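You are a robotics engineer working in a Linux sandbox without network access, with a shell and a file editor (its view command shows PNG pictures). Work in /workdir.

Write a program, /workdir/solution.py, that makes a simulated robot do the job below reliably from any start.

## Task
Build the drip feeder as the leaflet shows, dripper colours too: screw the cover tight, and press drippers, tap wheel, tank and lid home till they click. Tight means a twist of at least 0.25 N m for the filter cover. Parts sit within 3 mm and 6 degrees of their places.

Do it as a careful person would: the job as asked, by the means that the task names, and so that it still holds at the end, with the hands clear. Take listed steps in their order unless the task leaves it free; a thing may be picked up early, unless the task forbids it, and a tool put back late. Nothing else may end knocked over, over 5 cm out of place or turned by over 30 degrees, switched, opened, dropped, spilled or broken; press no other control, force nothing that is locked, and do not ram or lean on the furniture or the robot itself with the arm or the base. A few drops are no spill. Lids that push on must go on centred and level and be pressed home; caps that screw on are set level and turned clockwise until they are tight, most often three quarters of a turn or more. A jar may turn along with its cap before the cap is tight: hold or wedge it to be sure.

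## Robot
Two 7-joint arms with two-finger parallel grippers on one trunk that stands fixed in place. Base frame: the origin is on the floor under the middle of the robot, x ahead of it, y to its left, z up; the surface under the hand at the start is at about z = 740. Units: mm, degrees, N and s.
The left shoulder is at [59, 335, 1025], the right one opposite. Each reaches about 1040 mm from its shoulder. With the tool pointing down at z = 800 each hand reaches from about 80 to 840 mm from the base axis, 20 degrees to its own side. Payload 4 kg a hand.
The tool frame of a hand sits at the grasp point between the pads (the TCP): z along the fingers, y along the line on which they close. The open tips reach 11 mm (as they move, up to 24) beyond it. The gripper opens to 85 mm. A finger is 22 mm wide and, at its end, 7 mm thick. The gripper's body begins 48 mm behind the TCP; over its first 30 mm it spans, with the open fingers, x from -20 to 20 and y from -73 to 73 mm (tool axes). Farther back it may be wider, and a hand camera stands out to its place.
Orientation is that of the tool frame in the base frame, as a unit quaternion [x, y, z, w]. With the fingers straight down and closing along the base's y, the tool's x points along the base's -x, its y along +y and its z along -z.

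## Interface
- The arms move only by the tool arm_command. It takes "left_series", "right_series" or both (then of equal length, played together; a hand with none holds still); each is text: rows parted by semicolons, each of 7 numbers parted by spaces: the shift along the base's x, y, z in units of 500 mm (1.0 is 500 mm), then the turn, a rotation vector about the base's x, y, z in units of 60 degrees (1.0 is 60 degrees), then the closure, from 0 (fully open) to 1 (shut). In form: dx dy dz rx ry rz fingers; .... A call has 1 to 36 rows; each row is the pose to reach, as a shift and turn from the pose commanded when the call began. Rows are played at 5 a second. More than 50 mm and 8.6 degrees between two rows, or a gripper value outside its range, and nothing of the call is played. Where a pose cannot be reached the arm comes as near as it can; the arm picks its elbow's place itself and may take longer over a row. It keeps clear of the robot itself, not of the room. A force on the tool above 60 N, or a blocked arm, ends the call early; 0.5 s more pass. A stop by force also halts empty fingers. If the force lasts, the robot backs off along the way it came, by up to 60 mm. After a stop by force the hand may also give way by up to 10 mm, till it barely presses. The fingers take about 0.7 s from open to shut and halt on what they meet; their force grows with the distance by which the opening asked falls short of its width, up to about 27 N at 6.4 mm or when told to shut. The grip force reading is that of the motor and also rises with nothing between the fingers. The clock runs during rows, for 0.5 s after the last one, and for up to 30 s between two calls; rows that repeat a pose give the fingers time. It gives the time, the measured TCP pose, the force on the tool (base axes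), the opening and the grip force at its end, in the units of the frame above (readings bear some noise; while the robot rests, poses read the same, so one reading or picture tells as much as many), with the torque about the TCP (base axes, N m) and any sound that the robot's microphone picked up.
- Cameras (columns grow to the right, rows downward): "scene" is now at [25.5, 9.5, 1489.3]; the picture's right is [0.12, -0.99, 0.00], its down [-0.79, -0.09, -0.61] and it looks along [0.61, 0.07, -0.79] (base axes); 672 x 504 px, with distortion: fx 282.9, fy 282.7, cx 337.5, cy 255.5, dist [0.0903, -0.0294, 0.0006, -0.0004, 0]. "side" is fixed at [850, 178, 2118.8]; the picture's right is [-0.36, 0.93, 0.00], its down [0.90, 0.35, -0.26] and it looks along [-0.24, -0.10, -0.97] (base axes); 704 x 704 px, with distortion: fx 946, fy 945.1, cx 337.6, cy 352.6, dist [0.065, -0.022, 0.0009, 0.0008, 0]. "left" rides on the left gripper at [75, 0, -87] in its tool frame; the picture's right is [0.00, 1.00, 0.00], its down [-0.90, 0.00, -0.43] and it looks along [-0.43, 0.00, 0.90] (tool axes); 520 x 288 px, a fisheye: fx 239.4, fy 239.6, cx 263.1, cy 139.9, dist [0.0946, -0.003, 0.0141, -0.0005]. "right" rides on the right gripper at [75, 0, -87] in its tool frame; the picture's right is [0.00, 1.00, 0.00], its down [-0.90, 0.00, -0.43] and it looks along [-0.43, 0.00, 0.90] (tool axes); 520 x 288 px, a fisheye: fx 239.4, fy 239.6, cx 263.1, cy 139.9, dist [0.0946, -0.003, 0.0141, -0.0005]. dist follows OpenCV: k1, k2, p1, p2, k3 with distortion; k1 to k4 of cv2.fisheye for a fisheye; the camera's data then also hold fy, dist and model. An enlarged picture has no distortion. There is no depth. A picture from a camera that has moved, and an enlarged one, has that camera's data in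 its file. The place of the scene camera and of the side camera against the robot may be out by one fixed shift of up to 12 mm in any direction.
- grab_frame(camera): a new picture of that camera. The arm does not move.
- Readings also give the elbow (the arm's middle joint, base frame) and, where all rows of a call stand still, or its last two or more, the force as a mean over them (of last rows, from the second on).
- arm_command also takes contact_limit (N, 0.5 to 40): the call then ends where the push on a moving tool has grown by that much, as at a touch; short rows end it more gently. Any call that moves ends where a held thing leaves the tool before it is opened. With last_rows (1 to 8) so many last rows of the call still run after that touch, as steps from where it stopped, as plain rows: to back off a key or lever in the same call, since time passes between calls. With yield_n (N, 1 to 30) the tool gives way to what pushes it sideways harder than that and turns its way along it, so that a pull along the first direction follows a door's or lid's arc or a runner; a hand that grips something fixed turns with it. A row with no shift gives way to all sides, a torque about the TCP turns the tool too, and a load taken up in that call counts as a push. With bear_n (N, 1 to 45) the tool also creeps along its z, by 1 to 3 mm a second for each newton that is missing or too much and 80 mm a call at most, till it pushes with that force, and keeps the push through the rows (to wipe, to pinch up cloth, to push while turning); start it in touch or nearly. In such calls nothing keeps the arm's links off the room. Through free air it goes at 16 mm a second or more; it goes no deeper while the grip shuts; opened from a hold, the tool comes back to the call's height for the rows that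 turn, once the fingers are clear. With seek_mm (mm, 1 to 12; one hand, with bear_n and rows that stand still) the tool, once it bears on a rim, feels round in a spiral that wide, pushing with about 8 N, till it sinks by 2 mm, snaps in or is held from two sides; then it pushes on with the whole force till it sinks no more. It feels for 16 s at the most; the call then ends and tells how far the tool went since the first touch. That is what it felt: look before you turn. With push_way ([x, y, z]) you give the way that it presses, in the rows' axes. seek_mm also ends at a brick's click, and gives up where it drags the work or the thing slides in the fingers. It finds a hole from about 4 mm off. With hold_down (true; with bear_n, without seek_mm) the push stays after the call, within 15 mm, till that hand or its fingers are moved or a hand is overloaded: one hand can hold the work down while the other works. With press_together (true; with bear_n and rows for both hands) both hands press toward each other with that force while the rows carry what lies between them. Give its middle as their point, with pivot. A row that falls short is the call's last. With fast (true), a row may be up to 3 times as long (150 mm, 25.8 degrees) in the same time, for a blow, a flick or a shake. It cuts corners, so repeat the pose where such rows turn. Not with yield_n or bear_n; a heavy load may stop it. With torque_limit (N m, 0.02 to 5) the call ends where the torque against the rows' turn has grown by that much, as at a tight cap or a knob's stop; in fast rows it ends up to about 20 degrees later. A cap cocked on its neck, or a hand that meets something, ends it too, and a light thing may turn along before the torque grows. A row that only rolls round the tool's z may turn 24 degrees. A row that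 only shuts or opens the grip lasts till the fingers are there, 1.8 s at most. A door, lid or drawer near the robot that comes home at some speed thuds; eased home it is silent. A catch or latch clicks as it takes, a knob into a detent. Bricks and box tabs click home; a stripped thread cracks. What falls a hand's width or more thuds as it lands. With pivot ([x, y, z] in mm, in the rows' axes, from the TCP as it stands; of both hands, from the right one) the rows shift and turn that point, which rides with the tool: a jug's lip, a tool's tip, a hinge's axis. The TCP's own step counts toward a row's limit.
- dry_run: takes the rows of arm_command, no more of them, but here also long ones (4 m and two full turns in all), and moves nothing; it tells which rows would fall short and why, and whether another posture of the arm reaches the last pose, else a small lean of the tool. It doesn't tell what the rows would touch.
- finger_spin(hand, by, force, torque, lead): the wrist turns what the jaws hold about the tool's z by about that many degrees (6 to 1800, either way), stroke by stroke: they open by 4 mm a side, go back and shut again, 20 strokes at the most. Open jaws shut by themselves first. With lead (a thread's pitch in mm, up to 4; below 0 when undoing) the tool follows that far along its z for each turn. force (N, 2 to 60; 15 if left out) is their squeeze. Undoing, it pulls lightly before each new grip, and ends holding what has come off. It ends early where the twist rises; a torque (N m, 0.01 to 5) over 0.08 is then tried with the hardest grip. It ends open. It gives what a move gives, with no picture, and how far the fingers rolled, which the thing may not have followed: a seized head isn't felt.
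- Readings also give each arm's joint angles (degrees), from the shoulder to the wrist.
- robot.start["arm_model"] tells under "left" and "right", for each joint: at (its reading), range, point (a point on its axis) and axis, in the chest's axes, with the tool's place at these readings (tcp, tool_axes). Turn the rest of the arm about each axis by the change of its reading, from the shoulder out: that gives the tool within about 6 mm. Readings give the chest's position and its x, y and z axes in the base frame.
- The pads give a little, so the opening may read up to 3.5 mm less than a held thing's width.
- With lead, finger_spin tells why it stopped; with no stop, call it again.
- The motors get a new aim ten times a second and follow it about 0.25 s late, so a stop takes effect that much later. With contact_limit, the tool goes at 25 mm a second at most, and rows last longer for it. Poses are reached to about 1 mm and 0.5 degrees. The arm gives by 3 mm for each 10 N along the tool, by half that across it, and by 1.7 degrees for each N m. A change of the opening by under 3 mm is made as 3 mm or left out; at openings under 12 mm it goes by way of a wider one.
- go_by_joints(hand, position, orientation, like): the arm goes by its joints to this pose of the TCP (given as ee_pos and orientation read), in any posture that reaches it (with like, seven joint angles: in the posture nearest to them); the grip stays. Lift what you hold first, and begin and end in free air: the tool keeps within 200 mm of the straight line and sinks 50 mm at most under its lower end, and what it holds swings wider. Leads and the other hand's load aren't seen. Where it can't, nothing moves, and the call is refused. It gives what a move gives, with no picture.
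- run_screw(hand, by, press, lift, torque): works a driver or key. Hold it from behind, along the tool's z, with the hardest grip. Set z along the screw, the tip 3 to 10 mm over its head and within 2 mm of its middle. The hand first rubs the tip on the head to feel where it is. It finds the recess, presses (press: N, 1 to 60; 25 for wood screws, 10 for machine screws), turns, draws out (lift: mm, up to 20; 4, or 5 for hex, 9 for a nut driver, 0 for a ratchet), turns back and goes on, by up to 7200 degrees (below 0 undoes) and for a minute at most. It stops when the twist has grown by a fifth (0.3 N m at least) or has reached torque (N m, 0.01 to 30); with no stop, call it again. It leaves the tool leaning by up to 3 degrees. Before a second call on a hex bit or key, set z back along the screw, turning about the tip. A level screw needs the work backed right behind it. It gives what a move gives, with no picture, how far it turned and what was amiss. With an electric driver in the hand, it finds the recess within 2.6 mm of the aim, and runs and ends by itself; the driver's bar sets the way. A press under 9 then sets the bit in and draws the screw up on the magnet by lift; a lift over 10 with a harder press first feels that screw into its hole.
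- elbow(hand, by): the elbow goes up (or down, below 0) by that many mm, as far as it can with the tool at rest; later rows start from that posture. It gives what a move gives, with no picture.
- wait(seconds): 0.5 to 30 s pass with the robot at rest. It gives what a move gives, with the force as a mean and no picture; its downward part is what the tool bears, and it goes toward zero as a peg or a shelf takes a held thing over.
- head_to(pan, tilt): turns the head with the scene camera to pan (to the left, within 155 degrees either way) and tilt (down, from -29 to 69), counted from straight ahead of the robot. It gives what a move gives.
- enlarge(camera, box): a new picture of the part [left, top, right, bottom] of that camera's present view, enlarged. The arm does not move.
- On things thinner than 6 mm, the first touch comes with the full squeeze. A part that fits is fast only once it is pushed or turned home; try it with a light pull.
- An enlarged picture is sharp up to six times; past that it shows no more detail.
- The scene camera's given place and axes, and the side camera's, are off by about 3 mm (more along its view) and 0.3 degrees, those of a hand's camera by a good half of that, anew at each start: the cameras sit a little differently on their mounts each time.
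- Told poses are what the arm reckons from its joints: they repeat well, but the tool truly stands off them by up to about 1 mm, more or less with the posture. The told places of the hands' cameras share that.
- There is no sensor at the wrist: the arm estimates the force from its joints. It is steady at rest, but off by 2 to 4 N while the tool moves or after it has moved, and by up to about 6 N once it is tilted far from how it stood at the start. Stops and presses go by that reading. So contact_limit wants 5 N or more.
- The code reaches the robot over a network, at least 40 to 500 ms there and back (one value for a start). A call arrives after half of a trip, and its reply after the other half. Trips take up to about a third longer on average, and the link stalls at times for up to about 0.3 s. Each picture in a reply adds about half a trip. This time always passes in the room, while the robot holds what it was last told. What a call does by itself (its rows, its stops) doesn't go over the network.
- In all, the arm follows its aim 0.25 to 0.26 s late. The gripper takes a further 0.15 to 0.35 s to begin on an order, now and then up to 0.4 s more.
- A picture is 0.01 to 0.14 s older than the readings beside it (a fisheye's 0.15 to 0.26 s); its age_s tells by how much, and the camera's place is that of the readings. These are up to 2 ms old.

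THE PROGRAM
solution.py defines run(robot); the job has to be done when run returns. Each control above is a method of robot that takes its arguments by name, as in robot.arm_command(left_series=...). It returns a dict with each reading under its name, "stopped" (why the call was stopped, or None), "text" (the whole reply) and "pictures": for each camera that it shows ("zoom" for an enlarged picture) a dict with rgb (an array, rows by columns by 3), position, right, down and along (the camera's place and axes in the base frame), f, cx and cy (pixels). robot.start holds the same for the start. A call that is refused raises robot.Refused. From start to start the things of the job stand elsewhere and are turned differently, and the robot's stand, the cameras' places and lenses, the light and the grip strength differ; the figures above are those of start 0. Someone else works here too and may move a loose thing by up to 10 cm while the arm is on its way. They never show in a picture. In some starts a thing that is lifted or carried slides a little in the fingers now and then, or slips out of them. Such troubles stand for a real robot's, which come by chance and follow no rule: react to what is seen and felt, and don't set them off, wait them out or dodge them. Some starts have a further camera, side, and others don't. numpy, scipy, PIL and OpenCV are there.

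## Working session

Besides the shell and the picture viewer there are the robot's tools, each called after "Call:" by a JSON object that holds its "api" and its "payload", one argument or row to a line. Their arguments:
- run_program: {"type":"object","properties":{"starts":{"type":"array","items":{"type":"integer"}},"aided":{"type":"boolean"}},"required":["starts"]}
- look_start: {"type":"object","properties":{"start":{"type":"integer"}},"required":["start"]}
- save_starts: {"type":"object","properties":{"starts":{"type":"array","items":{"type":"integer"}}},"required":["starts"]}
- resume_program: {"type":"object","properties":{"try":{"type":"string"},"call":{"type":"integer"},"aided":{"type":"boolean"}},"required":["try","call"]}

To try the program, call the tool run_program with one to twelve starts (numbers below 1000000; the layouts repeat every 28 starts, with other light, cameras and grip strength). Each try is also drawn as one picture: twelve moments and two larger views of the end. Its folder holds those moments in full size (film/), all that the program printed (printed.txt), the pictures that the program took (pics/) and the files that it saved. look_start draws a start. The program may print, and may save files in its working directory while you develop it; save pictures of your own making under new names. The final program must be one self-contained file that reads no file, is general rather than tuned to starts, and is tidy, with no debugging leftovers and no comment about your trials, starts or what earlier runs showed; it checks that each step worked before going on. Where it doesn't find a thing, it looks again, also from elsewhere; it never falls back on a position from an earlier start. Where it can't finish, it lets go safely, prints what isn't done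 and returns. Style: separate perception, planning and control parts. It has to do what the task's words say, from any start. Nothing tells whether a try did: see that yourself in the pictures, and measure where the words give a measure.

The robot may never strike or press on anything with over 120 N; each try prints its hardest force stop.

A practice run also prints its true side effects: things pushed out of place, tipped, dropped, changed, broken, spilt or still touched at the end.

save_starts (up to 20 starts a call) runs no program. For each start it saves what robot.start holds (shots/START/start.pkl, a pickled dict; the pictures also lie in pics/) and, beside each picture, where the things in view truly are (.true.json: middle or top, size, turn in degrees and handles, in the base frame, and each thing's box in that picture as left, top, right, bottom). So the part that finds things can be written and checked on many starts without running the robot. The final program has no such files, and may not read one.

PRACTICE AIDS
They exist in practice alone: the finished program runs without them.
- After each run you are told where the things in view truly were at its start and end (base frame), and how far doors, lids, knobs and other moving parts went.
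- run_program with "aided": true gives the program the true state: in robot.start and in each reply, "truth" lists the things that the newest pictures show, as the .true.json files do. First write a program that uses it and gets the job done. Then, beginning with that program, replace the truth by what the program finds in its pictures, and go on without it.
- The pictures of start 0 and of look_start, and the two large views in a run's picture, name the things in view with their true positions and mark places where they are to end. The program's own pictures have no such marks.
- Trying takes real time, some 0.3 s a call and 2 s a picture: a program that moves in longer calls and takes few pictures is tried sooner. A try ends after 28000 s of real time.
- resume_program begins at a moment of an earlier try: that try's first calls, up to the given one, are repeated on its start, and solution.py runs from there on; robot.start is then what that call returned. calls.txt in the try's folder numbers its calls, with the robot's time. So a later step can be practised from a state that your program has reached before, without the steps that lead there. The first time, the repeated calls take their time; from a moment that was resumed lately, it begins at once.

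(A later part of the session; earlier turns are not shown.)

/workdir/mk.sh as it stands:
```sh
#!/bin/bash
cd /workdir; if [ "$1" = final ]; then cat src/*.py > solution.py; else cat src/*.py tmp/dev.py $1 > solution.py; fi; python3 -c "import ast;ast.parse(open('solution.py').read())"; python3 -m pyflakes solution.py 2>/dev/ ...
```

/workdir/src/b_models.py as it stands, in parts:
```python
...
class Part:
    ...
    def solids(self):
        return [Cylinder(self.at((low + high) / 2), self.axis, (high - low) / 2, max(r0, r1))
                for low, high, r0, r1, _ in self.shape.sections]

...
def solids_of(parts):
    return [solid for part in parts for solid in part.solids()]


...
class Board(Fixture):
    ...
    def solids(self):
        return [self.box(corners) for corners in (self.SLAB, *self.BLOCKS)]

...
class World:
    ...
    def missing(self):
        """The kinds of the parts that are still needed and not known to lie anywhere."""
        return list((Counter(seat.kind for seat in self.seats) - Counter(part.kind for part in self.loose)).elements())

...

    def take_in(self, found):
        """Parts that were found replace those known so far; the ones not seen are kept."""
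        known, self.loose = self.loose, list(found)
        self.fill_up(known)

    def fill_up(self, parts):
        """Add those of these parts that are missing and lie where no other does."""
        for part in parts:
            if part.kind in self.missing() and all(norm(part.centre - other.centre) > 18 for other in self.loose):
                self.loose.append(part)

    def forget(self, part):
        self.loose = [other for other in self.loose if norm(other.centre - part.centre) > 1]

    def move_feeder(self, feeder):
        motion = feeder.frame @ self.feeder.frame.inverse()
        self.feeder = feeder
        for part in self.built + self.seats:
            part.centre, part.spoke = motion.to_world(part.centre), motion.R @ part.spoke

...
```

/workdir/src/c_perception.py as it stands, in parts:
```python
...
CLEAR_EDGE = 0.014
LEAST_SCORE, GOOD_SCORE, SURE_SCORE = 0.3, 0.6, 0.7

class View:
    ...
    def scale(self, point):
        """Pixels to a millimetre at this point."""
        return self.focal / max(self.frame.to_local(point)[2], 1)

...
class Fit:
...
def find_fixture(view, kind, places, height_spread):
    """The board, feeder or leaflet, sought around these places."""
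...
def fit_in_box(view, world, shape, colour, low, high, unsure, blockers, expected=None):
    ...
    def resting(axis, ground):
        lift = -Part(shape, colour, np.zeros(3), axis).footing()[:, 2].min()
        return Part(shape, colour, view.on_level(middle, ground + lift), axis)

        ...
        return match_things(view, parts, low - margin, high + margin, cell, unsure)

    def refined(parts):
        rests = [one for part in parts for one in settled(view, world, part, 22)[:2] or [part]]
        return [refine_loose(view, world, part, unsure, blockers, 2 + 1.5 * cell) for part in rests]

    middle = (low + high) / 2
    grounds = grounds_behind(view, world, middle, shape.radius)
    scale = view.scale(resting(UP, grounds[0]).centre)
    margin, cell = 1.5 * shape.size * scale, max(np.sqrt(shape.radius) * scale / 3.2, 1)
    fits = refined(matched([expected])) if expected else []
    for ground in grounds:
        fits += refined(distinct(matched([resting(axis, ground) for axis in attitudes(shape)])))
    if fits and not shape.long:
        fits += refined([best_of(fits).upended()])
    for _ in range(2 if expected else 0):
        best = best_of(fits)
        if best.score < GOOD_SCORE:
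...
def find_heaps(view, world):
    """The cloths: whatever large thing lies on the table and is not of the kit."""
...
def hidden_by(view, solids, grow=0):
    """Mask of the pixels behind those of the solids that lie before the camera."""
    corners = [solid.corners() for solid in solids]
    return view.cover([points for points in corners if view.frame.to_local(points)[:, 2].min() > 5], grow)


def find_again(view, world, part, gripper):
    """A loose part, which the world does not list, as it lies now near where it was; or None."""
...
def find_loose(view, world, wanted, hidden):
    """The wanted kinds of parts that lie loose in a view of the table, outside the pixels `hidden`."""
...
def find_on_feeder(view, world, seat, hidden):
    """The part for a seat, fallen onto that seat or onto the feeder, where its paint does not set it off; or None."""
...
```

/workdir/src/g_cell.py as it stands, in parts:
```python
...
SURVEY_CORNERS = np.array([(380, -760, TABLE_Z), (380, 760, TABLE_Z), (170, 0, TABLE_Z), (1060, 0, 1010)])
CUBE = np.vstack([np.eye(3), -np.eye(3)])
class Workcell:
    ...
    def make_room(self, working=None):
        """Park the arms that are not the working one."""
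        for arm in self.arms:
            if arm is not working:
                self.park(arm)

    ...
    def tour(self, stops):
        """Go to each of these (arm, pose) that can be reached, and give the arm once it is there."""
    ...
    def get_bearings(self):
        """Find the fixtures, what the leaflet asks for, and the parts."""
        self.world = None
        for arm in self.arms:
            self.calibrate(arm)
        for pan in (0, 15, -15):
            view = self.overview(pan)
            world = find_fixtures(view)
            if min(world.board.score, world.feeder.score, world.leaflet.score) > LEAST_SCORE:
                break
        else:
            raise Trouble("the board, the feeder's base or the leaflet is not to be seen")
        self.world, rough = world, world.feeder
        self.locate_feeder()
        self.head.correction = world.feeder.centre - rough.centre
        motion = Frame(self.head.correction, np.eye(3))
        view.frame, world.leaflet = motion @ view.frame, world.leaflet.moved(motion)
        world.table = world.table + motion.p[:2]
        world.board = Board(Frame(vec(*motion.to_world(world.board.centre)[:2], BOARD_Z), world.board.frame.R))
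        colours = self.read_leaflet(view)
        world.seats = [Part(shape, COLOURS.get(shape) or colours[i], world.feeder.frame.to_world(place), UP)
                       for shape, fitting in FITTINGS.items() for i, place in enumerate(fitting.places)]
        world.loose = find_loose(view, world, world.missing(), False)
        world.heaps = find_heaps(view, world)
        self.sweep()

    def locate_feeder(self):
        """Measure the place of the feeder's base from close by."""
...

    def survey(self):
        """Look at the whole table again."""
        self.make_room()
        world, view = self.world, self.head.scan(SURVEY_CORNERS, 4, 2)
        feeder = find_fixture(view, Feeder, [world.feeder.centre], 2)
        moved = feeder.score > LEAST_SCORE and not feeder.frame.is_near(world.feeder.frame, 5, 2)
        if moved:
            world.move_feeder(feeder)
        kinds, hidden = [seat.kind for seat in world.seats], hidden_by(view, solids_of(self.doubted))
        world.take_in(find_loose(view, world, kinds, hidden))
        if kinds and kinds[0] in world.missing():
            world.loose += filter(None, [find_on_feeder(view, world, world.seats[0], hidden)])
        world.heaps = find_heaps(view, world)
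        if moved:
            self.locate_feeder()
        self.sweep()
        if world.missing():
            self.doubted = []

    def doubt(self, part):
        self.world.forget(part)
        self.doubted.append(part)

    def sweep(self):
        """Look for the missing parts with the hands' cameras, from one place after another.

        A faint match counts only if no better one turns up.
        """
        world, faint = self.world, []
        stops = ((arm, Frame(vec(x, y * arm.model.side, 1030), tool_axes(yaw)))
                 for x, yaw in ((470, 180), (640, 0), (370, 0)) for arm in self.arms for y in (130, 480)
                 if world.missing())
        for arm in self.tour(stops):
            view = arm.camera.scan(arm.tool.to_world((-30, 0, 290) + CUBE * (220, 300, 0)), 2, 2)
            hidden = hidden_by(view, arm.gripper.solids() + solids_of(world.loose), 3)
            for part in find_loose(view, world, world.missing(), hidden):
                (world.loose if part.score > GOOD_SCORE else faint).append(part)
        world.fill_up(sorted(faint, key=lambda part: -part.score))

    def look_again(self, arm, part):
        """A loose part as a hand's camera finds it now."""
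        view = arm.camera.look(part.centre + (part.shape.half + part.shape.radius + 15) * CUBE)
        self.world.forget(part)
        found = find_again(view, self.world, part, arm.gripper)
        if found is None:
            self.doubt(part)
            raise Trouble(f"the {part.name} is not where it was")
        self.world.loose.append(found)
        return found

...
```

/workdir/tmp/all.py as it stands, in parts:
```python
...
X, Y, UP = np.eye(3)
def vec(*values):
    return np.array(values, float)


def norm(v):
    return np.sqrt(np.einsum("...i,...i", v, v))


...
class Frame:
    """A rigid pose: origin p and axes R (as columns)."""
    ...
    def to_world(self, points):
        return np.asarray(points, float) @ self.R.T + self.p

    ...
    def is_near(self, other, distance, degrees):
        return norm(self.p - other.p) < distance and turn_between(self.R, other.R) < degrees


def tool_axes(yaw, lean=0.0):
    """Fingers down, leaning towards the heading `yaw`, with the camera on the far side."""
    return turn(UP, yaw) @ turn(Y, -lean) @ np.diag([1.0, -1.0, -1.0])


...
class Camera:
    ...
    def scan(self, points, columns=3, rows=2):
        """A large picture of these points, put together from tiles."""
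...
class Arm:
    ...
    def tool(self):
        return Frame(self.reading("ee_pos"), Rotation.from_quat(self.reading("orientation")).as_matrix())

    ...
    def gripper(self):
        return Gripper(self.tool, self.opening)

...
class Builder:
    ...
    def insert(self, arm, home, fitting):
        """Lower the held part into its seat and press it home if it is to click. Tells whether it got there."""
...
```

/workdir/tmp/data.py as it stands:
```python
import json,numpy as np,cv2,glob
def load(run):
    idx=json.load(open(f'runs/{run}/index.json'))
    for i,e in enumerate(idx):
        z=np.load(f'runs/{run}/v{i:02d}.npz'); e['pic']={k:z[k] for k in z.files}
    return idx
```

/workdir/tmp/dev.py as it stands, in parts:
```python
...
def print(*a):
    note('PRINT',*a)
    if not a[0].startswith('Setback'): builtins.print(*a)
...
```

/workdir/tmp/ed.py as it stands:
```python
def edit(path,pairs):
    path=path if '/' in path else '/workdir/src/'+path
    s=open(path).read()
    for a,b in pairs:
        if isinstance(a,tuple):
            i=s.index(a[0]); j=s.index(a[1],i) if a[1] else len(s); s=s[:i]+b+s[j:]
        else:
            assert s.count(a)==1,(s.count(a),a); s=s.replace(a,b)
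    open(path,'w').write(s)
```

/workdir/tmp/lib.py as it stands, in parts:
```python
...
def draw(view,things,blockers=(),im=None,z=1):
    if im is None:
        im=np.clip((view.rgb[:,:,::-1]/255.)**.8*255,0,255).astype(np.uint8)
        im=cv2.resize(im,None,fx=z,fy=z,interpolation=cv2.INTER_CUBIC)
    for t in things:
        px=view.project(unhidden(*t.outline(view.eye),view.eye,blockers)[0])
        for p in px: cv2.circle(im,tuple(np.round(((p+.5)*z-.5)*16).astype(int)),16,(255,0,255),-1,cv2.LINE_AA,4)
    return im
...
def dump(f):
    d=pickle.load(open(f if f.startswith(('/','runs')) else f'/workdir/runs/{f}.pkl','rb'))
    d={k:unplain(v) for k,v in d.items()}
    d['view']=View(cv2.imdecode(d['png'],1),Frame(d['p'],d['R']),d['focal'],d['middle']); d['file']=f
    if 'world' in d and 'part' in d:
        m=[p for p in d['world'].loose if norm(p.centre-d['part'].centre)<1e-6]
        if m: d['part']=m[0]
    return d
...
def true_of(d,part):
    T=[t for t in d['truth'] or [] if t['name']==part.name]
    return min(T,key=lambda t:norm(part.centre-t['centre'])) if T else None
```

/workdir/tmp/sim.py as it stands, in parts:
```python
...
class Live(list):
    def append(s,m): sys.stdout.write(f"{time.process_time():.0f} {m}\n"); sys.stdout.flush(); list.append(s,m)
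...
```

```bash
cd /workdir && cat > tmp/t7.py <<'E'
exec(open('/workdir/tmp/lib.py').read())
_r=refine_loose
def refine_loose(view,world,part,*a):
    r=_r(view,world,part,*a); print('  ',part.centre,part.axis,'->',round(r[0]),r[1].centre,r[1].axis,round(r[1].score,2)); return r
for f in ['035_start320/d002']:
    d=dump(f); r=find_again(d['view'],d['world'],d['part'],d['gripper']); print(f,r,d['part'].centre,d['world'].built[-1].centre)
    cv2.imwrite('tmp/a.png',draw(d['view'],[d['part']]))
E
python3 tmp/t7.py
```

```text
   [704.45 108.01 951.29] [-0. -0.  1.] -> 5 [705.74 108.04 950.09] [ 0. -0.  1.] 0.11
   [827.87 110.86 764.98] [ 0.21  0.5  -0.84] -> 0 [827.87 110.86 764.98] [ 0.21  0.5  -0.84] 0.0
   [840.52 100.79 764.98] [ 0.5   0.21 -0.84] -> 12 [851.68  96.59 755.22] [ 0.5   0.21 -0.84] 0.24
   [847.14 100.68 755.8 ] [ 0.5   0.21 -0.84] -> 12 [850.42  92.38 755.22] [ 0.52  0.17 -0.84] 0.24
   [840.53  97.75 764.98] [ 0.5  -0.21 -0.84] -> 9 [843.07  94.21 764.19] [ 0.51 -0.19 -0.84] 0.22
   [847.15  97.56 755.8 ] [ 0.5  -0.21 -0.84] -> 9 [850.15  91.75 755.22] [ 0.51 -0.18 -0.84] 0.23
   [849.76  98.89 755.22] [ 0.21 -0.5  -0.84] -> 8 [849.02  93.85 755.22] [ 0.27 -0.47 -0.84] 0.21
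   [820.39 105.32 780.08] [-0.27 -0.65  0.71] -> 0 [820.39 105.32 780.08] [-0.27 -0.65  0.71] 0.0
   [828.68  97.99 780.08] [-0.71  0.    0.71] -> 7 [827.99  92.75 779.13] [-0.62 -0.02  0.78] 0.31
   [833.96  97.84 772.73] [-0.71  0.    0.71] -> 6 [834.    91.49 771.34] [-0.62 -0.03  0.79] 0.29
   [831.41 103.23 763.  ] [0. 0. 1.] -> 0 [831.41 103.23 763.  ] [0. 0. 1.] 0.0
   [843.22  89.88 766.99] [-0.52 -0.17  0.84] -> 11 [845.73  90.98 766.45] [-0.48 -0.15  0.87] 0.34
   [836.99  90.24 775.49] [-0.52 -0.17  0.84] -> 7 [844.5   90.85 767.12] [-0.53 -0.19  0.82] 0.28
   [825.65 103.61 765.27] [ 0.55  0.05 -0.83] -> 0 [825.85 103.61 764.98] [ 0.54  0.05 -0.84] 0.0
   [850.95 102.5  757.91] [ 0.61  0.2  -0.77] -> 20 [853.91 103.52 755.23] [ 0.52  0.17 -0.84] 0.31
   [825.19 107.94 765.27] [ 0.48  0.28 -0.83] -> 0 [825.38 107.94 764.98] [ 0.47  0.28 -0.84] 0.0
   [851.44 102.04 758.12] [ 0.64  0.08 -0.76] -> 12 [854.95 101.04 755.22] [ 0.54  0.04 -0.84] 0.23
   [822.42 106.31 768.12] [ 0.57  0.31 -0.76] -> 0 [824.54 106.32 764.98] [ 0.48  0.26 -0.84] 0.0
   [825.26 104.12 764.98] [ 0.52  0.17 -0.84] -> 0 [825.26 104.12 764.98] [ 0.52  0.17 -0.84] 0.0
   [828.46 109.59 762.22] [ 0.38  0.25 -0.89] -> 0 [826.58 109.55 764.98] [ 0.45  0.3  -0.84] 0.0
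   [828.92 106.71 762.22] [ 0.45  0.02 -0.89] -> 0 [827.03 106.7  764.98] [ 0.54  0.02 -0.84] 0.0
   [826.77 105.77 761.84] [ 0.42  0.13 -0.9 ] -> 0 [824.64 105.76 764.98] [ 0.52  0.17 -0.84] 0.0
   [847.11  93.41 759.58] [ 0.52  0.17 -0.84] -> 12 [844.29  91.8  763.08] [ 0.51  0.18 -0.84] 0.23
   [853.96 101.4  755.26] [ 0.55  0.06 -0.83] -> 11 [853.74  98.39 755.22] [ 0.54  0.07 -0.84] 0.23
   [850.69 102.19 757.91] [ 0.61  0.2  -0.77] -> 18 [853.95 103.49 755.23] [ 0.52  0.17 -0.84] 0.3
   [851.17 101.7  758.12] [ 0.64  0.09 -0.76] -> 13 [854.39  99.99 755.22] [ 0.54  0.09 -0.84] 0.24
   [824.97 107.69 765.26] [ 0.47  0.29 -0.83] -> 0 [825.16 107.7  764.98] [ 0.47  0.28 -0.84] 0.0
   [822.12 106.1  768.12] [ 0.57  0.32 -0.76] -> 0 [824.24 106.11 764.98] [ 0.48  0.27 -0.84] 0.0
   [825.07 105.56 764.98] [ 0.52  0.17 -0.84] -> 0 [825.07 105.56 764.98] [ 0.52  0.17 -0.84] 0.0
   [828.73 106.33 762.22] [ 0.45  0.02 -0.89] -> 0 [826.84 106.32 764.98] [ 0.54  0.03 -0.84] 0.0
   [828.2  107.62 762.22] [ 0.37  0.25 -0.89] -> 0 [826.31 107.6  764.98] [ 0.45  0.31 -0.84] 0.0
   [828.64 105.46 761.84] [ 0.42  0.14 -0.9 ] -> 0 [826.5  105.46 764.98] [ 0.52  0.17 -0.84] 0.0
   [854.   101.45 756.1 ] [ 0.57  0.19 -0.8 ] -> 14 [854.44  99.47 755.22] [ 0.53  0.13 -0.84] 0.25
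035_start320/d002 None [698.65 106.48 951.29] [694.52 105.79 890.79]
```

View /workdir/tmp/a.png

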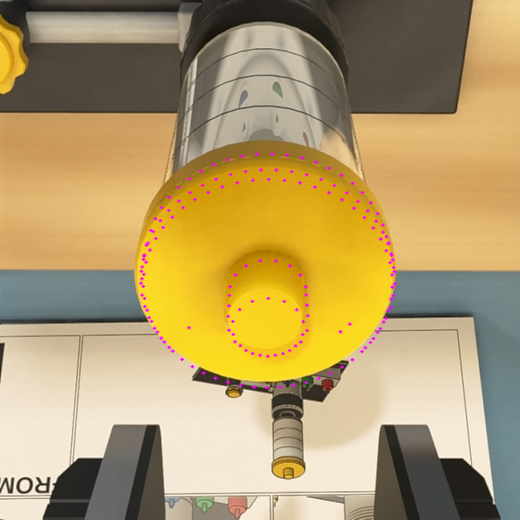

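```bash
cd /workdir && python3 - <<'E'
import sys; sys.path.insert(0,'/workdir/tmp')
from ed import edit
edit('src/c_perception.py',[
('''    scale = view.scale(resting(UP, grounds[0]).centre)
''','''    scale = max(view.scale(part.centre) for part in (resting(UP, grounds[0]), expected) if part)
'''),
('''LEAST_SCORE, GOOD_SCORE, SURE_SCORE = 0.3, 0.6, 0.7''','''LEAST_SCORE, FAIR_SCORE, GOOD_SCORE, SURE_SCORE = 0.3, 0.52, 0.6, 0.7'''),
])
edit('src/b_models.py',[
('''    def take_in(self, found):
        """Parts that were found replace those known so far; the ones not seen are kept."""
        known, self.loose = self.loose, list(found)
        self.fill_up(known)
''','''    def take_in(self, found, least_score):
        """Clear finds replace the parts known so far; the ones not seen are kept. Gives back the faint finds."""
        known, self.loose = self.loose, [part for part in found if part.score >= least_score]
        self.fill_up(known)
        return [part for part in found if part.score < least_score]
'''),
])
s=open('src/g_cell.py').read()
a=s.index('    def survey(self):'); b=s.index('    def look_again(')
s=s[:a]+'''    def survey(self):
        """Look at the whole table again."""
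        self.make_room()
        world, view = self.world, self.head.scan(SURVEY_CORNERS, 4, 2)
        feeder = find_fixture(view, Feeder, [world.feeder.centre], 2)
        if feeder.score > LEAST_SCORE and not feeder.frame.is_near(world.feeder.frame, 5, 2):
            world.move_feeder(feeder)
            self.locate_feeder()
        self.take_stock(view)

    def take_stock(self, overview):
        """Find the loose parts: in the overview, on the feeder, with the hands' cameras; faint finds come last."""
        world = self.world
        kinds, hidden = [seat.kind for seat in world.seats], hidden_by(overview, solids_of(self.doubted))
        faint = world.take_in(find_loose(overview, world, kinds, hidden), FAIR_SCORE)
        if kinds and kinds[0] in world.missing():
            world.loose += filter(None, [find_on_feeder(overview, world, world.seats[0], hidden)])
        for view, unsure in self.sweep():
            faint += world.take_in(find_loose(view, world, world.missing(), unsure), FAIR_SCORE)
        world.fill_up(sorted(faint, key=lambda part: -part.score))
        world.heaps = find_heaps(overview, world)
        if world.missing():
            self.doubted = []

    def sweep(self):
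        """As long as parts are missing: the hands' views from one place after another, and what is hidden in them."""
        stops = ((arm, Frame(vec(x, y * arm.model.side, 1030), tool_axes(yaw)))
                 for x, yaw in ((470, 180), (640, 0), (370, 0)) for arm in self.arms for y in (130, 480)
                 if self.world.missing())
        for arm in self.tour(stops):
            view = arm.camera.scan(arm.tool.to_world((-30, 0, 290) + CUBE * (220, 300, 0)), 2, 2)
            yield view, hidden_by(view, arm.gripper.solids() + solids_of(self.world.loose), 3)

    def doubt(self, part):
        self.world.forget(part)
        self.doubted.append(part)

'''+s[b:]
old='''        world.loose = find_loose(view, world, world.missing(), False)
        world.heaps = find_heaps(view, world)
        self.sweep()
'''
assert old in s
s=s.replace(old,'        self.take_stock(view)\n')
open('src/g_cell.py','w').write(s)
E
sed -i 's/^_r=refine_loose/_r=refine_loose\nif 0:\n pass/; /^def refine_loose/,+1d' tmp/t7.py; python3 tmp/t7.py
cat > tmp/t8.py <<'E'
import os; os.environ['OMP_NUM_THREADS']='1'; os.environ['OPENBLAS_NUM_THREADS']='1'
exec(open('/workdir/tmp/lib.py').read())
cv2.setNumThreads(1)
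import re
for run in sorted(glob.glob('runs/033_*/'))[int(sys.argv[1])::2]:
    for l in open(run+'log.txt'):
        m=re.match(r' d(\d+) again',l)
        if not m: continue
        d=dump(run+'d%03d.pkl'%int(m[1])); r=find_again(d['view'],d['world'],d['part'],d['gripper'])
        t=true_of(d,r or d['part'])
        e=re.search(r'err \[(.*?)\]',l); old=norm(vec(*e[1].split())) if e else np.nan
        new=norm((r or d['part']).centre-t['centre']) if t else np.nan
        print(run[9:],m[1],d['part'].name,'old',round(old,1),'NONE' in l,'new',round(new,1),r is None,'DIFF' if abs(old-new)>1.5 or ('NONE' in l)!=(r is None) else '',flush=True)
E
python3 tmp/t8.py 0 > tmp/t8_0.txt 2>&1 & sleep 2; python3 tmp/t8.py 1 > tmp/t8_1.txt 2>&1; wait; cat tmp/t8_?.txt | wc -l; grep -h DIFF tmp/t8_?.txt
```

```text
035_start320/d002 Part(shape=Shape(name='tank lid', sections=((-13, -12.4, 29.8, 30, None), (-12.4, -2.4, 30, 30, None), (-2.4, -1, 30, 29.3, None), (-1, 11.6, 9, 9, None), (11.6, 13, 9, 8, None)), bores=((-13, -4, 27.45),), rings=((-12.8, 29.8), (-12.2, 27.45), (-4, 27.45), (-4.3, 30), (-1, 29.3), (-0.9, 9.05), (13.1, 8)), bevels=((-2.4, 30), (11.6, 9)), rests=(0, 147, 180), peg=0.0, lobes=0), colour='yellow', centre=array([694.7 , 105.87, 953.21]), axis=array([-0., -0.,  1.]), spoke=array([0.99, 0.15, 0.03]), score=np.float64(0.6672261486909419), squash=array([0., 0., 0.])) [698.65 106.48 951.29] [694.52 105.79 890.79]
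296
start322/ 87 filter cover old 3.0 False new 7.5 False DIFF
start313/ 166 feed tank old 1101.7 False new 1194.3 True DIFF
start313/ 207 feed tank old 1204.8 True new 1150.2 False DIFF
start321/ 69 filter screen old 216.3 False new 240.0 True DIFF
```

```bash
cd /workdir && grep -n -B3 -A12 " d87 again" runs/033_start322/log.txt | cut -c1-200; cat > tmp/t7.py <<'E'
exec(open('/workdir/tmp/lib.py').read())
d=dump('033_start322/d087'); r=find_again(d['view'],d['world'],d['part'],d['gripper']); print(r.centre,r.axis,r.score,true_of(d,r))
cv2.imwrite('tmp/a.png',np.hstack([draw(d['view'],[r]),cv2.imread('runs/033_start322/d087.jpg')]))
E
python3 tmp/t7.py
```

```text
322-  #365 t712 l 6 contact_limit=6 p [497.1 463.2 778.5] F [ 3.2 -1.7  2.1] Tz -0.26 o 58.8 g 26.0 STOP stopped in row 6 (left hand): the force on the tool changed by as much as was asked; the comman
323-  #366 t714 l 3 p [497.  462.1 778.6] F [ 1.7 -1.7  1.5] Tz -0.06 o 74.9 g 0.0
324-  #367 t715 l 6 p [505.6 513.  808.1] F [ 1.7 -0.9  0.1] Tz -0.05 o 74.9 g 0.0
325: d87 again filter cover moved [ -2.2 -46.9  -8.4] ax [-0.02, -0.68, -0.73] s 0.41 err [-0.3 -0.5  2.9] tilt 180/137
326-== filter cover fit left c3.5 at [492.7 403.5 766.9] ax [ 1.  -0.  -0.1] mid [ 1.  -0.  15.2] open 74.6 z [ 0.2  0.7 -0.6] gz [-0.  -1.  -0.1] 0.2s
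327-  #370 t723 l 17 p [476.1 340.6 822.7] F [-1.6  1.2  0.4] Tz -0.06 o 74.9 g 0.1
328- d88 again filter cover moved [ 0.5 -0.9 -2.7] ax [0.0, 0.01, -1.0] s 0.58 err [ 0.2 -1.4  0.2] tilt 180/179
329-== filter cover SHIFT left c7.9 at [493.2 402.6 764.2] ax [ 0.6 -0.   0.8] mid [-4.  -0.  11.8] open 74.43 z [-0.2  0.6 -0.8] gz [-0.2 -0.9 -0.5] 79.9s
330-  #373 t756 l 7 p [510.9 350.2 823.3] F [-0.3  1.1  0.9] Tz 0.09 o 74.9 g 0.1
331- d89 again filter cover moved [ 0.3  1.1 -0.9] ax [0.0, -0.0, -1.0] s 0.74 err [ 0.5 -0.2 -0.7] tilt 180/180
332-  #375 t762 l 2 p [511.3 357.8 829.9] F [-2.   0.5  1.4] Tz -0.1 o 74.9 g 0.0
333-  #376 t763 l 3 p [501. 381. 797.] F [-1.1  0.5  2. ] Tz 0.1 o 74.9 g 0.2
334-  #377 t765 l 7 contact_limit=8 p [494.7 399.7 775.1] F [-1.2  0.9  1.5] Tz 0.06 o 74.9 g 0.1
335-  #378 t767 l 3 p [495.3 399.6 775.4] F [-1.3  0.1  1.1] Tz -0.06 o 58.3 g 25.8
336-  #379 t769 l 5 p [495.3 399.1 825.2] F [-0.8  0.4  0.4] Tz -0.04 o 58.3 g 25.4
337-  #381 t774 l 22 p [497.4 447.1 798.5] F [ 2.1 -1.6 -0.2] Tz -0.16 o 58.3 g 25.8
[499.62 401.74 766.81] [ 0.2  -0.65 -0.73] 0.4092276473287468 {'name': 'filter cover', 'centre': [493.0, 404.0, 764.0], 'size': [59.0, 59.0, 49.0], 'yaw': -78.0, 'tilt': 180, 'foot_top_z': [740.0, 789.0]}
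```

View /workdir/tmp/a.png

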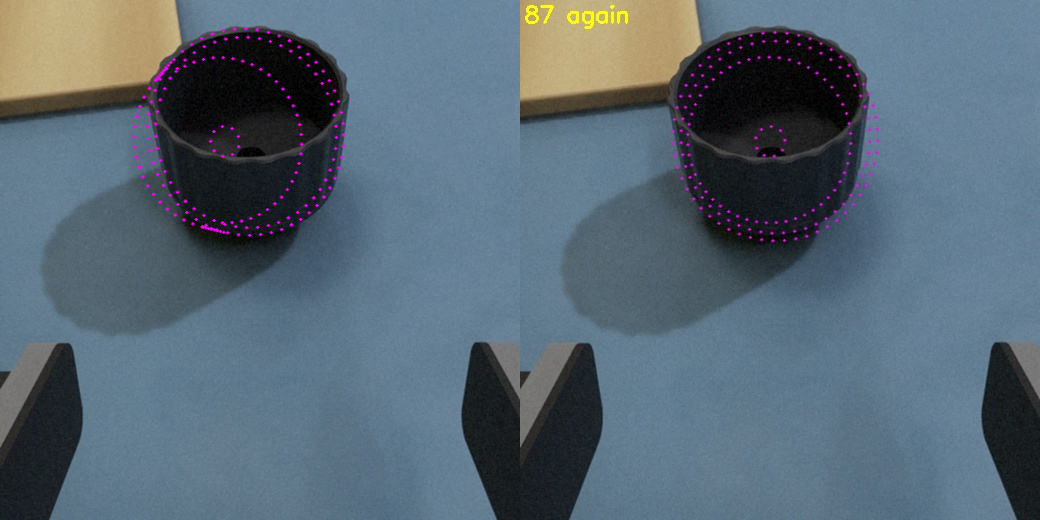

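```bash
cd /workdir && grep -n "slipped" runs/02[4-9]_*/printed.txt runs/03*/log.txt runs/02[14]_*/log.txt | cut -c1-140 | awk -F: '{print $1, $NF}' | sort | uniq -c; grep -n -B10 -A4 "slipped" runs/033_start312/log.txt | cut -c1-220; cat src/e1_paths.py | sed -n 1,166p
```

```text
      1 runs/021_start65/log.txt  the filter cover has slipped out of the fingers.
      1 runs/021_start82/log.txt  the red dripper has slipped out of the fingers.
      1 runs/024_start101/log.txt  the red dripper has slipped out of the fingers.
      1 runs/024_start102/log.txt  the blue dripper has slipped out of the fingers.
      1 runs/024_start102/log.txt  the green dripper has slipped out of the fingers.
      1 runs/024_start106/log.txt  the tap wheel has slipped out of the fingers.
      1 runs/024_start108/log.txt  the feed tank has slipped out of the fingers.
      1 runs/025_start200/printed.txt  the tap wheel has slipped out of the fingers.
      1 runs/025_start207/printed.txt  the filter cover has slipped out of the fingers.
      1 runs/026_start215/printed.txt  the feed tank has slipped out of the fingers.
      1 runs/026_start219/printed.txt  the orange seal has slipped out of the fingers.
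      1 runs/029_start226/printed.txt  the red dripper has slipped out of the fingers.
      1 runs/029_start227/printed.txt  the orange seal has slipped out of the fingers.
      1 runs/029_start238/printed.txt  the green dripper has slipped out of the fingers.
      1 runs/029_start238/printed.txt  the tap wheel has slipped out of the fingers.
      1 runs/031_start306/log.txt  the green dripper has slipped out of the fingers.
      1 runs/031_start306/log.txt  the tap wheel has slipped out of the fingers.
      1 runs/032_start304/log.txt  the filter cover has slipped out of the fingers.
      1 runs/033_start312/log.txt  the blue dripper has slipped out of the fingers.
      1 runs/033_start312/log.txt  the red dripper has slipped out of the fingers.
      1 runs/033_start313/log.txt  the red dripper has slipped out of the fingers.
      1 runs/033_start317/log.txt  the orange seal has slipped out of the fingers.
      1 runs/033_start320/log.txt  the tap wheel has slipped out of the fingers.
101- d24 again red dripper moved [-19.6  10.2  -3. ] ax [-0.51, -0.86, 0.0] s 0.82 err [-0.9 -0.1 -1.1] tilt 90/90
102-== red dripper fit left c4.9 at [339.1  -4.1 749.9] ax [ 0.9  0.  -0.4] mid [-7.  -0.  22.3] open 36.5 z [ 0.2  0.3 -0.9] gz [ 0.7  0.6 -0.4] 2.0s
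103-  #120 t234 l 15 p [317.5 -40.7 832. ] F [ 1.6  2.  -0.8] Tz 0.21 o 36.8 g 0.0
104- d25 again red dripper moved [ 1.   0.6 -0.1] ax [-0.51, -0.86, -0.0] s 0.76 err [ 0.1  0.5 -1.2] tilt 90/90
105-  #122 t236 l 2 p [318.4 -40.7 832. ] F [ 0.9  1.7 -0.9] Tz 0.15 o 36.8 g 0.0
106-  #123 t238 l 3 p [326.3 -26.3 795.5] F [ 1.1 -0.7 -1.2] Tz 0.37 o 36.8 g 0.1
107-  #124 t240 l 8 contact_limit=8 p [332.3 -16.7 768.1] F [-0.6 -0.2 -0.8] Tz 0.18 o 36.8 g 0.0
108-  #125 t241 l 3 p [332.3 -16.7 768.1] F [-0.6 -0.2 -0.8] Tz 0.17 o 20.9 g 35.0
109-  #126 t243 l 5 p [332.4 -17.4 816.8] F [ 0.6  0.2 -3.5] Tz 0.25 o 0.0 g 28.1 STOP stopped in row 5 (left hand): the held thing left the tool; the commanded pose is now the measured one stopped in row 5 (left hand): 
110-  #127 t244 l 3 p [332.5 -17.5 816.9] F [ 0.5  0.6 -3. ] Tz 0.28 o 26.7 g 0.0
111:PRINT Setback: the red dripper has slipped out of the fingers.
112-  #129 t249 l 19 p [379.9 560.  999.7] F [ 0.6 -0.9 -0.9] Tz -0.01 o 26.7 g 0.0
113- d26 survey 8/9 24s [76, 73, 81, 76, 88, 83, 64, 73]
114-  #139 t285 l 23 p [ 460.4  175.5 1026.8] F [0.6 0.5 0.2] Tz 0.04 o 85.3 g 0.1
115-  #141 t287 l 6 p [ 470.6  130.3 1029.8] F [-0.1  0.  -0.7] Tz -0.01 o 85.3 g 0.0
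--
203-== blue dripper fit right c4.5 at [404.2 -14.2 749.8] ax [ 0.9 -0.  -0.4] mid [-7.  -0.  22.3] open 36.5 z [ 0.3 -0.2 -0.9] gz [ 0.   0.9 -0.4] 1.3s
204-  #287 t470 r 15 p [371.4  12.9 831.7] F [-2.1 -1.1  1. ] Tz -0.03 o 36.8 g 0.1
205- d53 again blue dripper moved [ 1.5  0.8 -0.3] ax [-0.77, 0.64, -0.0] s 0.84 err [-0.2  0.6 -1.4] tilt 90/90
206-  #289 t472 r 2 p [372.7  14.6 831.8] F [-1.6 -1.4 -0.2] Tz 0.02 o 36.8 g 0.1
207-  #290 t474 r 3 p [385.3   3.2 794. ] F [-3.2 -2.3  2.4] Tz 0.15 o 36.8 g 0.0
208-  #291 t476 r 7 contact_limit=8 p [393.8  -3.5 768.2] F [-2.2 -1.9  1.9] Tz 0.17 o 36.8 g 0.0
209-  #292 t477 r 3 p [393.8  -3.6 768.3] F [-2.3 -2.   1.9] Tz 0.18 o 20.9 g 34.6
210-  #293 t479 r 5 p [394.6  -3.4 818.1] F [-0.9 -3.1  0.9] Tz -0.09 o 20.9 g 34.9
211-  #295 t482 r 29 p [319.7 -48.2 830.6] F [-0.9 -2.6  1.1] Tz -0.29 o 0.0 g 28.2 STOP stopped in row 11 (right hand): the held thing left the tool; the commanded pose is now the measured one stopped in row 11 (right h
212-  #296 t484 r 3 p [320.  -48.1 830.5] F [-1.5 -1.4  1. ] Tz -0.26 o 26.7 g 0.0
213:PRINT Setback: the blue dripper has slipped out of the fingers.
214-  #298 t488 r 19 p [ 379.9 -560.1 1000.5] F [-1.5 -1.8  0.5] Tz -0.04 o 26.7 g 0.0
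215- d54 survey 7/8 27s [87, 80, 74, 88, 78, 64, 73]
216-  #308 t524 l 23 p [ 460.2  175.5 1026.8] F [ 1.5 -0.1  0.6] Tz 0.07 o 85.3 g 0.0
217-  #310 t526 l 6 p [ 470.4  130.  1030. ] F [-0.5 -0.2 -0.5] Tz -0.07 o 85.3 g 0.1


# ----------------------------------------------------------------------------------------
# Planning: free space and paths
# ----------------------------------------------------------------------------------------

ARCHES = np.array([(0, 0, 0), (0, 0, 30), (0, 0, 70), (-40, 0, 120), (-100, 0, 60), (-120, 0, 180)], float)
PATH_ROOM, NARROW_ROOM = 22.0, 10.0   # the gap that a travelling hand keeps: as a rule, and for want of another way
FOREARM_ROOM = 30.0
BRISK, GENTLE = (46.0, 8.2), (18.0, 6.0)   # shift and turn from row to row, of an empty and of a loaded hand


def parking_place(side):
    return vec(380, 560 * side, 1000)


def obstacles(world, model, without=None):
    """The solids that this arm must keep off, the other, parked hand among them."""
    parked = Cylinder(parking_place(-model.side) + 200 * UP, UP, 220, 100)
    return world.solids(without) + [parked]


def clearance(solids, p, R, spheres, cap=30.0):
    """Least gap (up to `cap`) between the solids and spheres carried by each of the tool poses."""
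    points = (spheres[:, :3] @ R.transpose(0, 2, 1) + p[:, None]).reshape(-1, 3)
    radii = np.tile(spheres[:, 3], len(p))
    gaps = np.full(len(points), cap)
    low, high = (points - radii[:, None]).min(0) - cap, (points + radii[:, None]).max(0) + cap
    for solid in solids:
        if (solid.centre + solid.extent > low).all() and (solid.centre - solid.extent < high).all():
            near = np.flatnonzero(points[:, 2] - radii - cap < solid.centre[2] + solid.extent[2])
            gaps[near] = np.minimum(gaps[near], solid.distance(points[near]) - radii[near])
    return gaps.reshape(len(p), -1).min(1)


def shortfall(value, wanted):
    """0 when a clearance is as wanted, 1 when there is none."""
    return np.clip(1 - value / wanted, 0, None)


def part_spheres(part):
    """Spheres that enclose a part."""
    shape = part.shape
    heights = np.linspace(-1, 1, 5) * max(shape.half - shape.radius / 2, 0)
    return np.array([(*part.at(h), 1.15 * shape.radius) for h in heights])


def path_shares():
    """Along a fine path: how much of the way is done, and how much of the arch is risen."""
    share = np.linspace(0, 1, 121)
    return share * share * (3 - 2 * share), np.sin(np.pi / 2 * np.clip(np.minimum(share, 1 - share) / 0.3, 0, 1))


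def straight_path(start, goal, long_way):
    """Tool poses of a straight travel that rolls the short or the long way round."""
    swing = align(start.R[:, 2], goal.R[:, 2])
    twist = rotvec(start.R.T @ swing.T @ goal.R)[2]
    twist -= 360 * np.sign(twist) * long_way
    travel, _ = path_shares()
    return (start.p + np.outer(travel, goal.p - start.p),
            turns(np.outer(travel, rotvec(swing))) @ start.R @ turn(UP, travel * twist))


def joint_path(model, joints, end, start, goal):
    """Tool poses of a travel on which all joints move evenly."""
    travel, _ = path_shares()
    p, R, _, _ = model.forward(joints + np.outer(travel, end - joints))
    p += np.outer(1 - travel, start.p - p[0]) + np.outer(travel, goal.p - p[-1])
    return p, turns(np.outer(1 - travel, rotvec(start.R @ R[0].T)) + np.outer(travel, rotvec(goal.R @ R[-1].T))) @ R


def space_rows(p, R, step, turn_step):
    """Pick from a fine path the poses that make rows of even length, gentler at both ends."""
    length = np.r_[0, np.cumsum(np.maximum(norm(np.diff(p, axis=0)) / step, turn_between(R[1:], R[:-1]) / turn_step))]
    ease = min(0.4, length[-1] / 3)
    marks = np.r_[np.linspace(ease, length[-1] - ease, int(np.ceil(length[-1] - 2 * ease)) + 1), length[-1]]
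    at = np.interp(marks, length, np.arange(len(p)))
    before = np.minimum(at.astype(int), len(p) - 2)
    return [Frame(p[i] + s * (p[i + 1] - p[i]), turns(s * rotvec(R[i + 1] @ R[i].T)) @ R[i])
            for i, s in zip(before, at - before)]


@dataclass
class PathPlanner:
    """Finds clear ways that an arm can follow; `spheres` stand for its hand and what that holds."""
    model: ArmModel
    solids: list
    spheres: np.ndarray
    pace: tuple
    room: float = PATH_ROOM

    def gaps(self, p, R):
        return clearance(self.solids, p, R, self.spheres)

    def follow(self, joints, rows):
        """The posture in which the rows leave the arm; None if it cannot follow them or its forearm has no room."""
        postures = [joints]
        for row in rows:
            postures.append(self.model.follow(postures[-1], row))
            if postures[-1] is None:
                return None
        gaps = clearance(self.solids, *self.model.forearm(np.array(postures)), FOREARM_ROOM)
        return postures[-1] if gaps.min() > gaps[0] - 10 else None

    def arched(self, joints, p, R):
        """The rows of the lowest arch of a path that is clear and can be followed, and the posture at its end."""
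        ends, tries = self.gaps(p[[0, -1]], R[[0, -1]]), 0
        for lift in ARCHES:
            raised = p + np.outer(path_shares()[1], lift)
            needed = np.minimum(ends[0] + norm(raised - p[0]) / 8, ends[1] + norm(raised - p[-1]) / 8) - 1
            if tries < 3 and (self.gaps(raised[::2], R[::2]) >= np.minimum(needed[::2], self.room)).all():
                rows, tries = space_rows(raised, R, *self.pace), tries + 1
                posture = self.follow(joints, rows)
                if posture is not None:
                    return rows, posture
        return None, None

    def legs(self, joints, start, goal):
        """Direct ways into a fair posture as (rows, posture at the end), best first."""
        model, found = self.model, []
        end, fair = model.best_posture(goal, joints)
        for path in (straight_path(start, goal, False), straight_path(start, goal, True),
                     joint_path(model, joints, end, start, goal)):
            rows, posture = self.arched(joints, *path)
            excess = model.cost(posture, model.swivel(posture)) - min(fair, 6) if rows else np.inf
            if excess < 3.5:
                found.append((excess + len(rows) * self.pace[1] / 120, rows, posture))
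                if found[-1][0] < 2.2:
                    break
        return [leg[1:] for leg in sorted(found, key=lambda leg: leg[0])]

    def waypoints(self, start, goal):
        """Free poses to go by when there is no direct way: behind or beside either end, then out in the open."""
        poses = [end.shifted(rise * UP - back * end.R[:, 2])
                 for back, rise in ((70, 30), (20, 110)) for end in (start, goal)]
        poses += [end.shifted(20 * UP + 130 * turn(UP, yaw) @ unit((self.model.shoulder - end.p) * (X + Y)))
                  for yaw in (45.0, -45.0, 80.0, -80.0) for end in (start, goal)]
        places = vec(500, 200 * self.model.side, 1020), vec(620, 380 * self.model.side, 1020)
        poses += [Frame(place, R) for place in places for R in (goal.R, start.R)]
        poses += [Frame(place, tool_axes(yaw, lean)) for lean in (0.0, 45.0, -45.0) for place in places
                  for yaw in (0.0, 90.0, 270.0, 180.0)]
        return [pose for pose in poses if self.gaps(pose.p[None], pose.R[None])[0] > 10]

    def routes(self, joints, start, goal):
        """The rows of ways to the goal: the direct ones first, and narrow ones, at a gentle pace, last."""
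        for rows, _ in self.legs(joints, start, goal):
            yield rows
        for waypoint in self.waypoints(start, goal):
            for first, posture in self.legs(joints, start, waypoint):
                for second, _ in self.legs(posture, waypoint, goal):
                    yield first + second
        if self.room > NARROW_ROOM:
            yield from replace(self, pace=GENTLE, room=NARROW_ROOM).routes(joints, start, goal)

    def way_out(self, joints, start):
        """The straight shift that best takes the hand clear of what it has let go."""
        shares, back = np.linspace(0.15, 1, 7), -start.R[:, 2]

        def merit(shift):
            gaps = self.gaps(start.p + np.outer(shares, shift), np.tile(start.R, (len(shares), 1, 1)))
            reachable = self.follow(joints, [start.shifted(shift * share) for share in shares[::3]]) is not None
            return 5 * min(gaps.min(), 3) + gaps[-1] + 30 * reachable

        inward = unit(self.model.shoulder - start.p)
        ways = back, back + UP, UP, UP + back + inward / 2, back + inward / 2
        return max((60 * unit(way) for way in ways), key=merit)
```

```bash
cd /workdir && ./mk.sh final; awk 'length>120{print FILENAME": "FNR}' solution.py; python3 -c "
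import ast,re
s=open('solution.py').read(); t=ast.parse(s)
names=[n.name for n in ast.walk(t) if isinstance(n,(ast.FunctionDef,ast.ClassDef))]+[x.id for n in t.body if isinstance(n,ast.Assign) for tg in n.targets for x in ast.walk(tg) if isinstance(x,ast.Name)]
print([n for n in names if len(re.findall(r'\b'+n+r'\b',s))<2])
"; cp solution.py old/final_v5.py
```

```text
['__matmul__']
```

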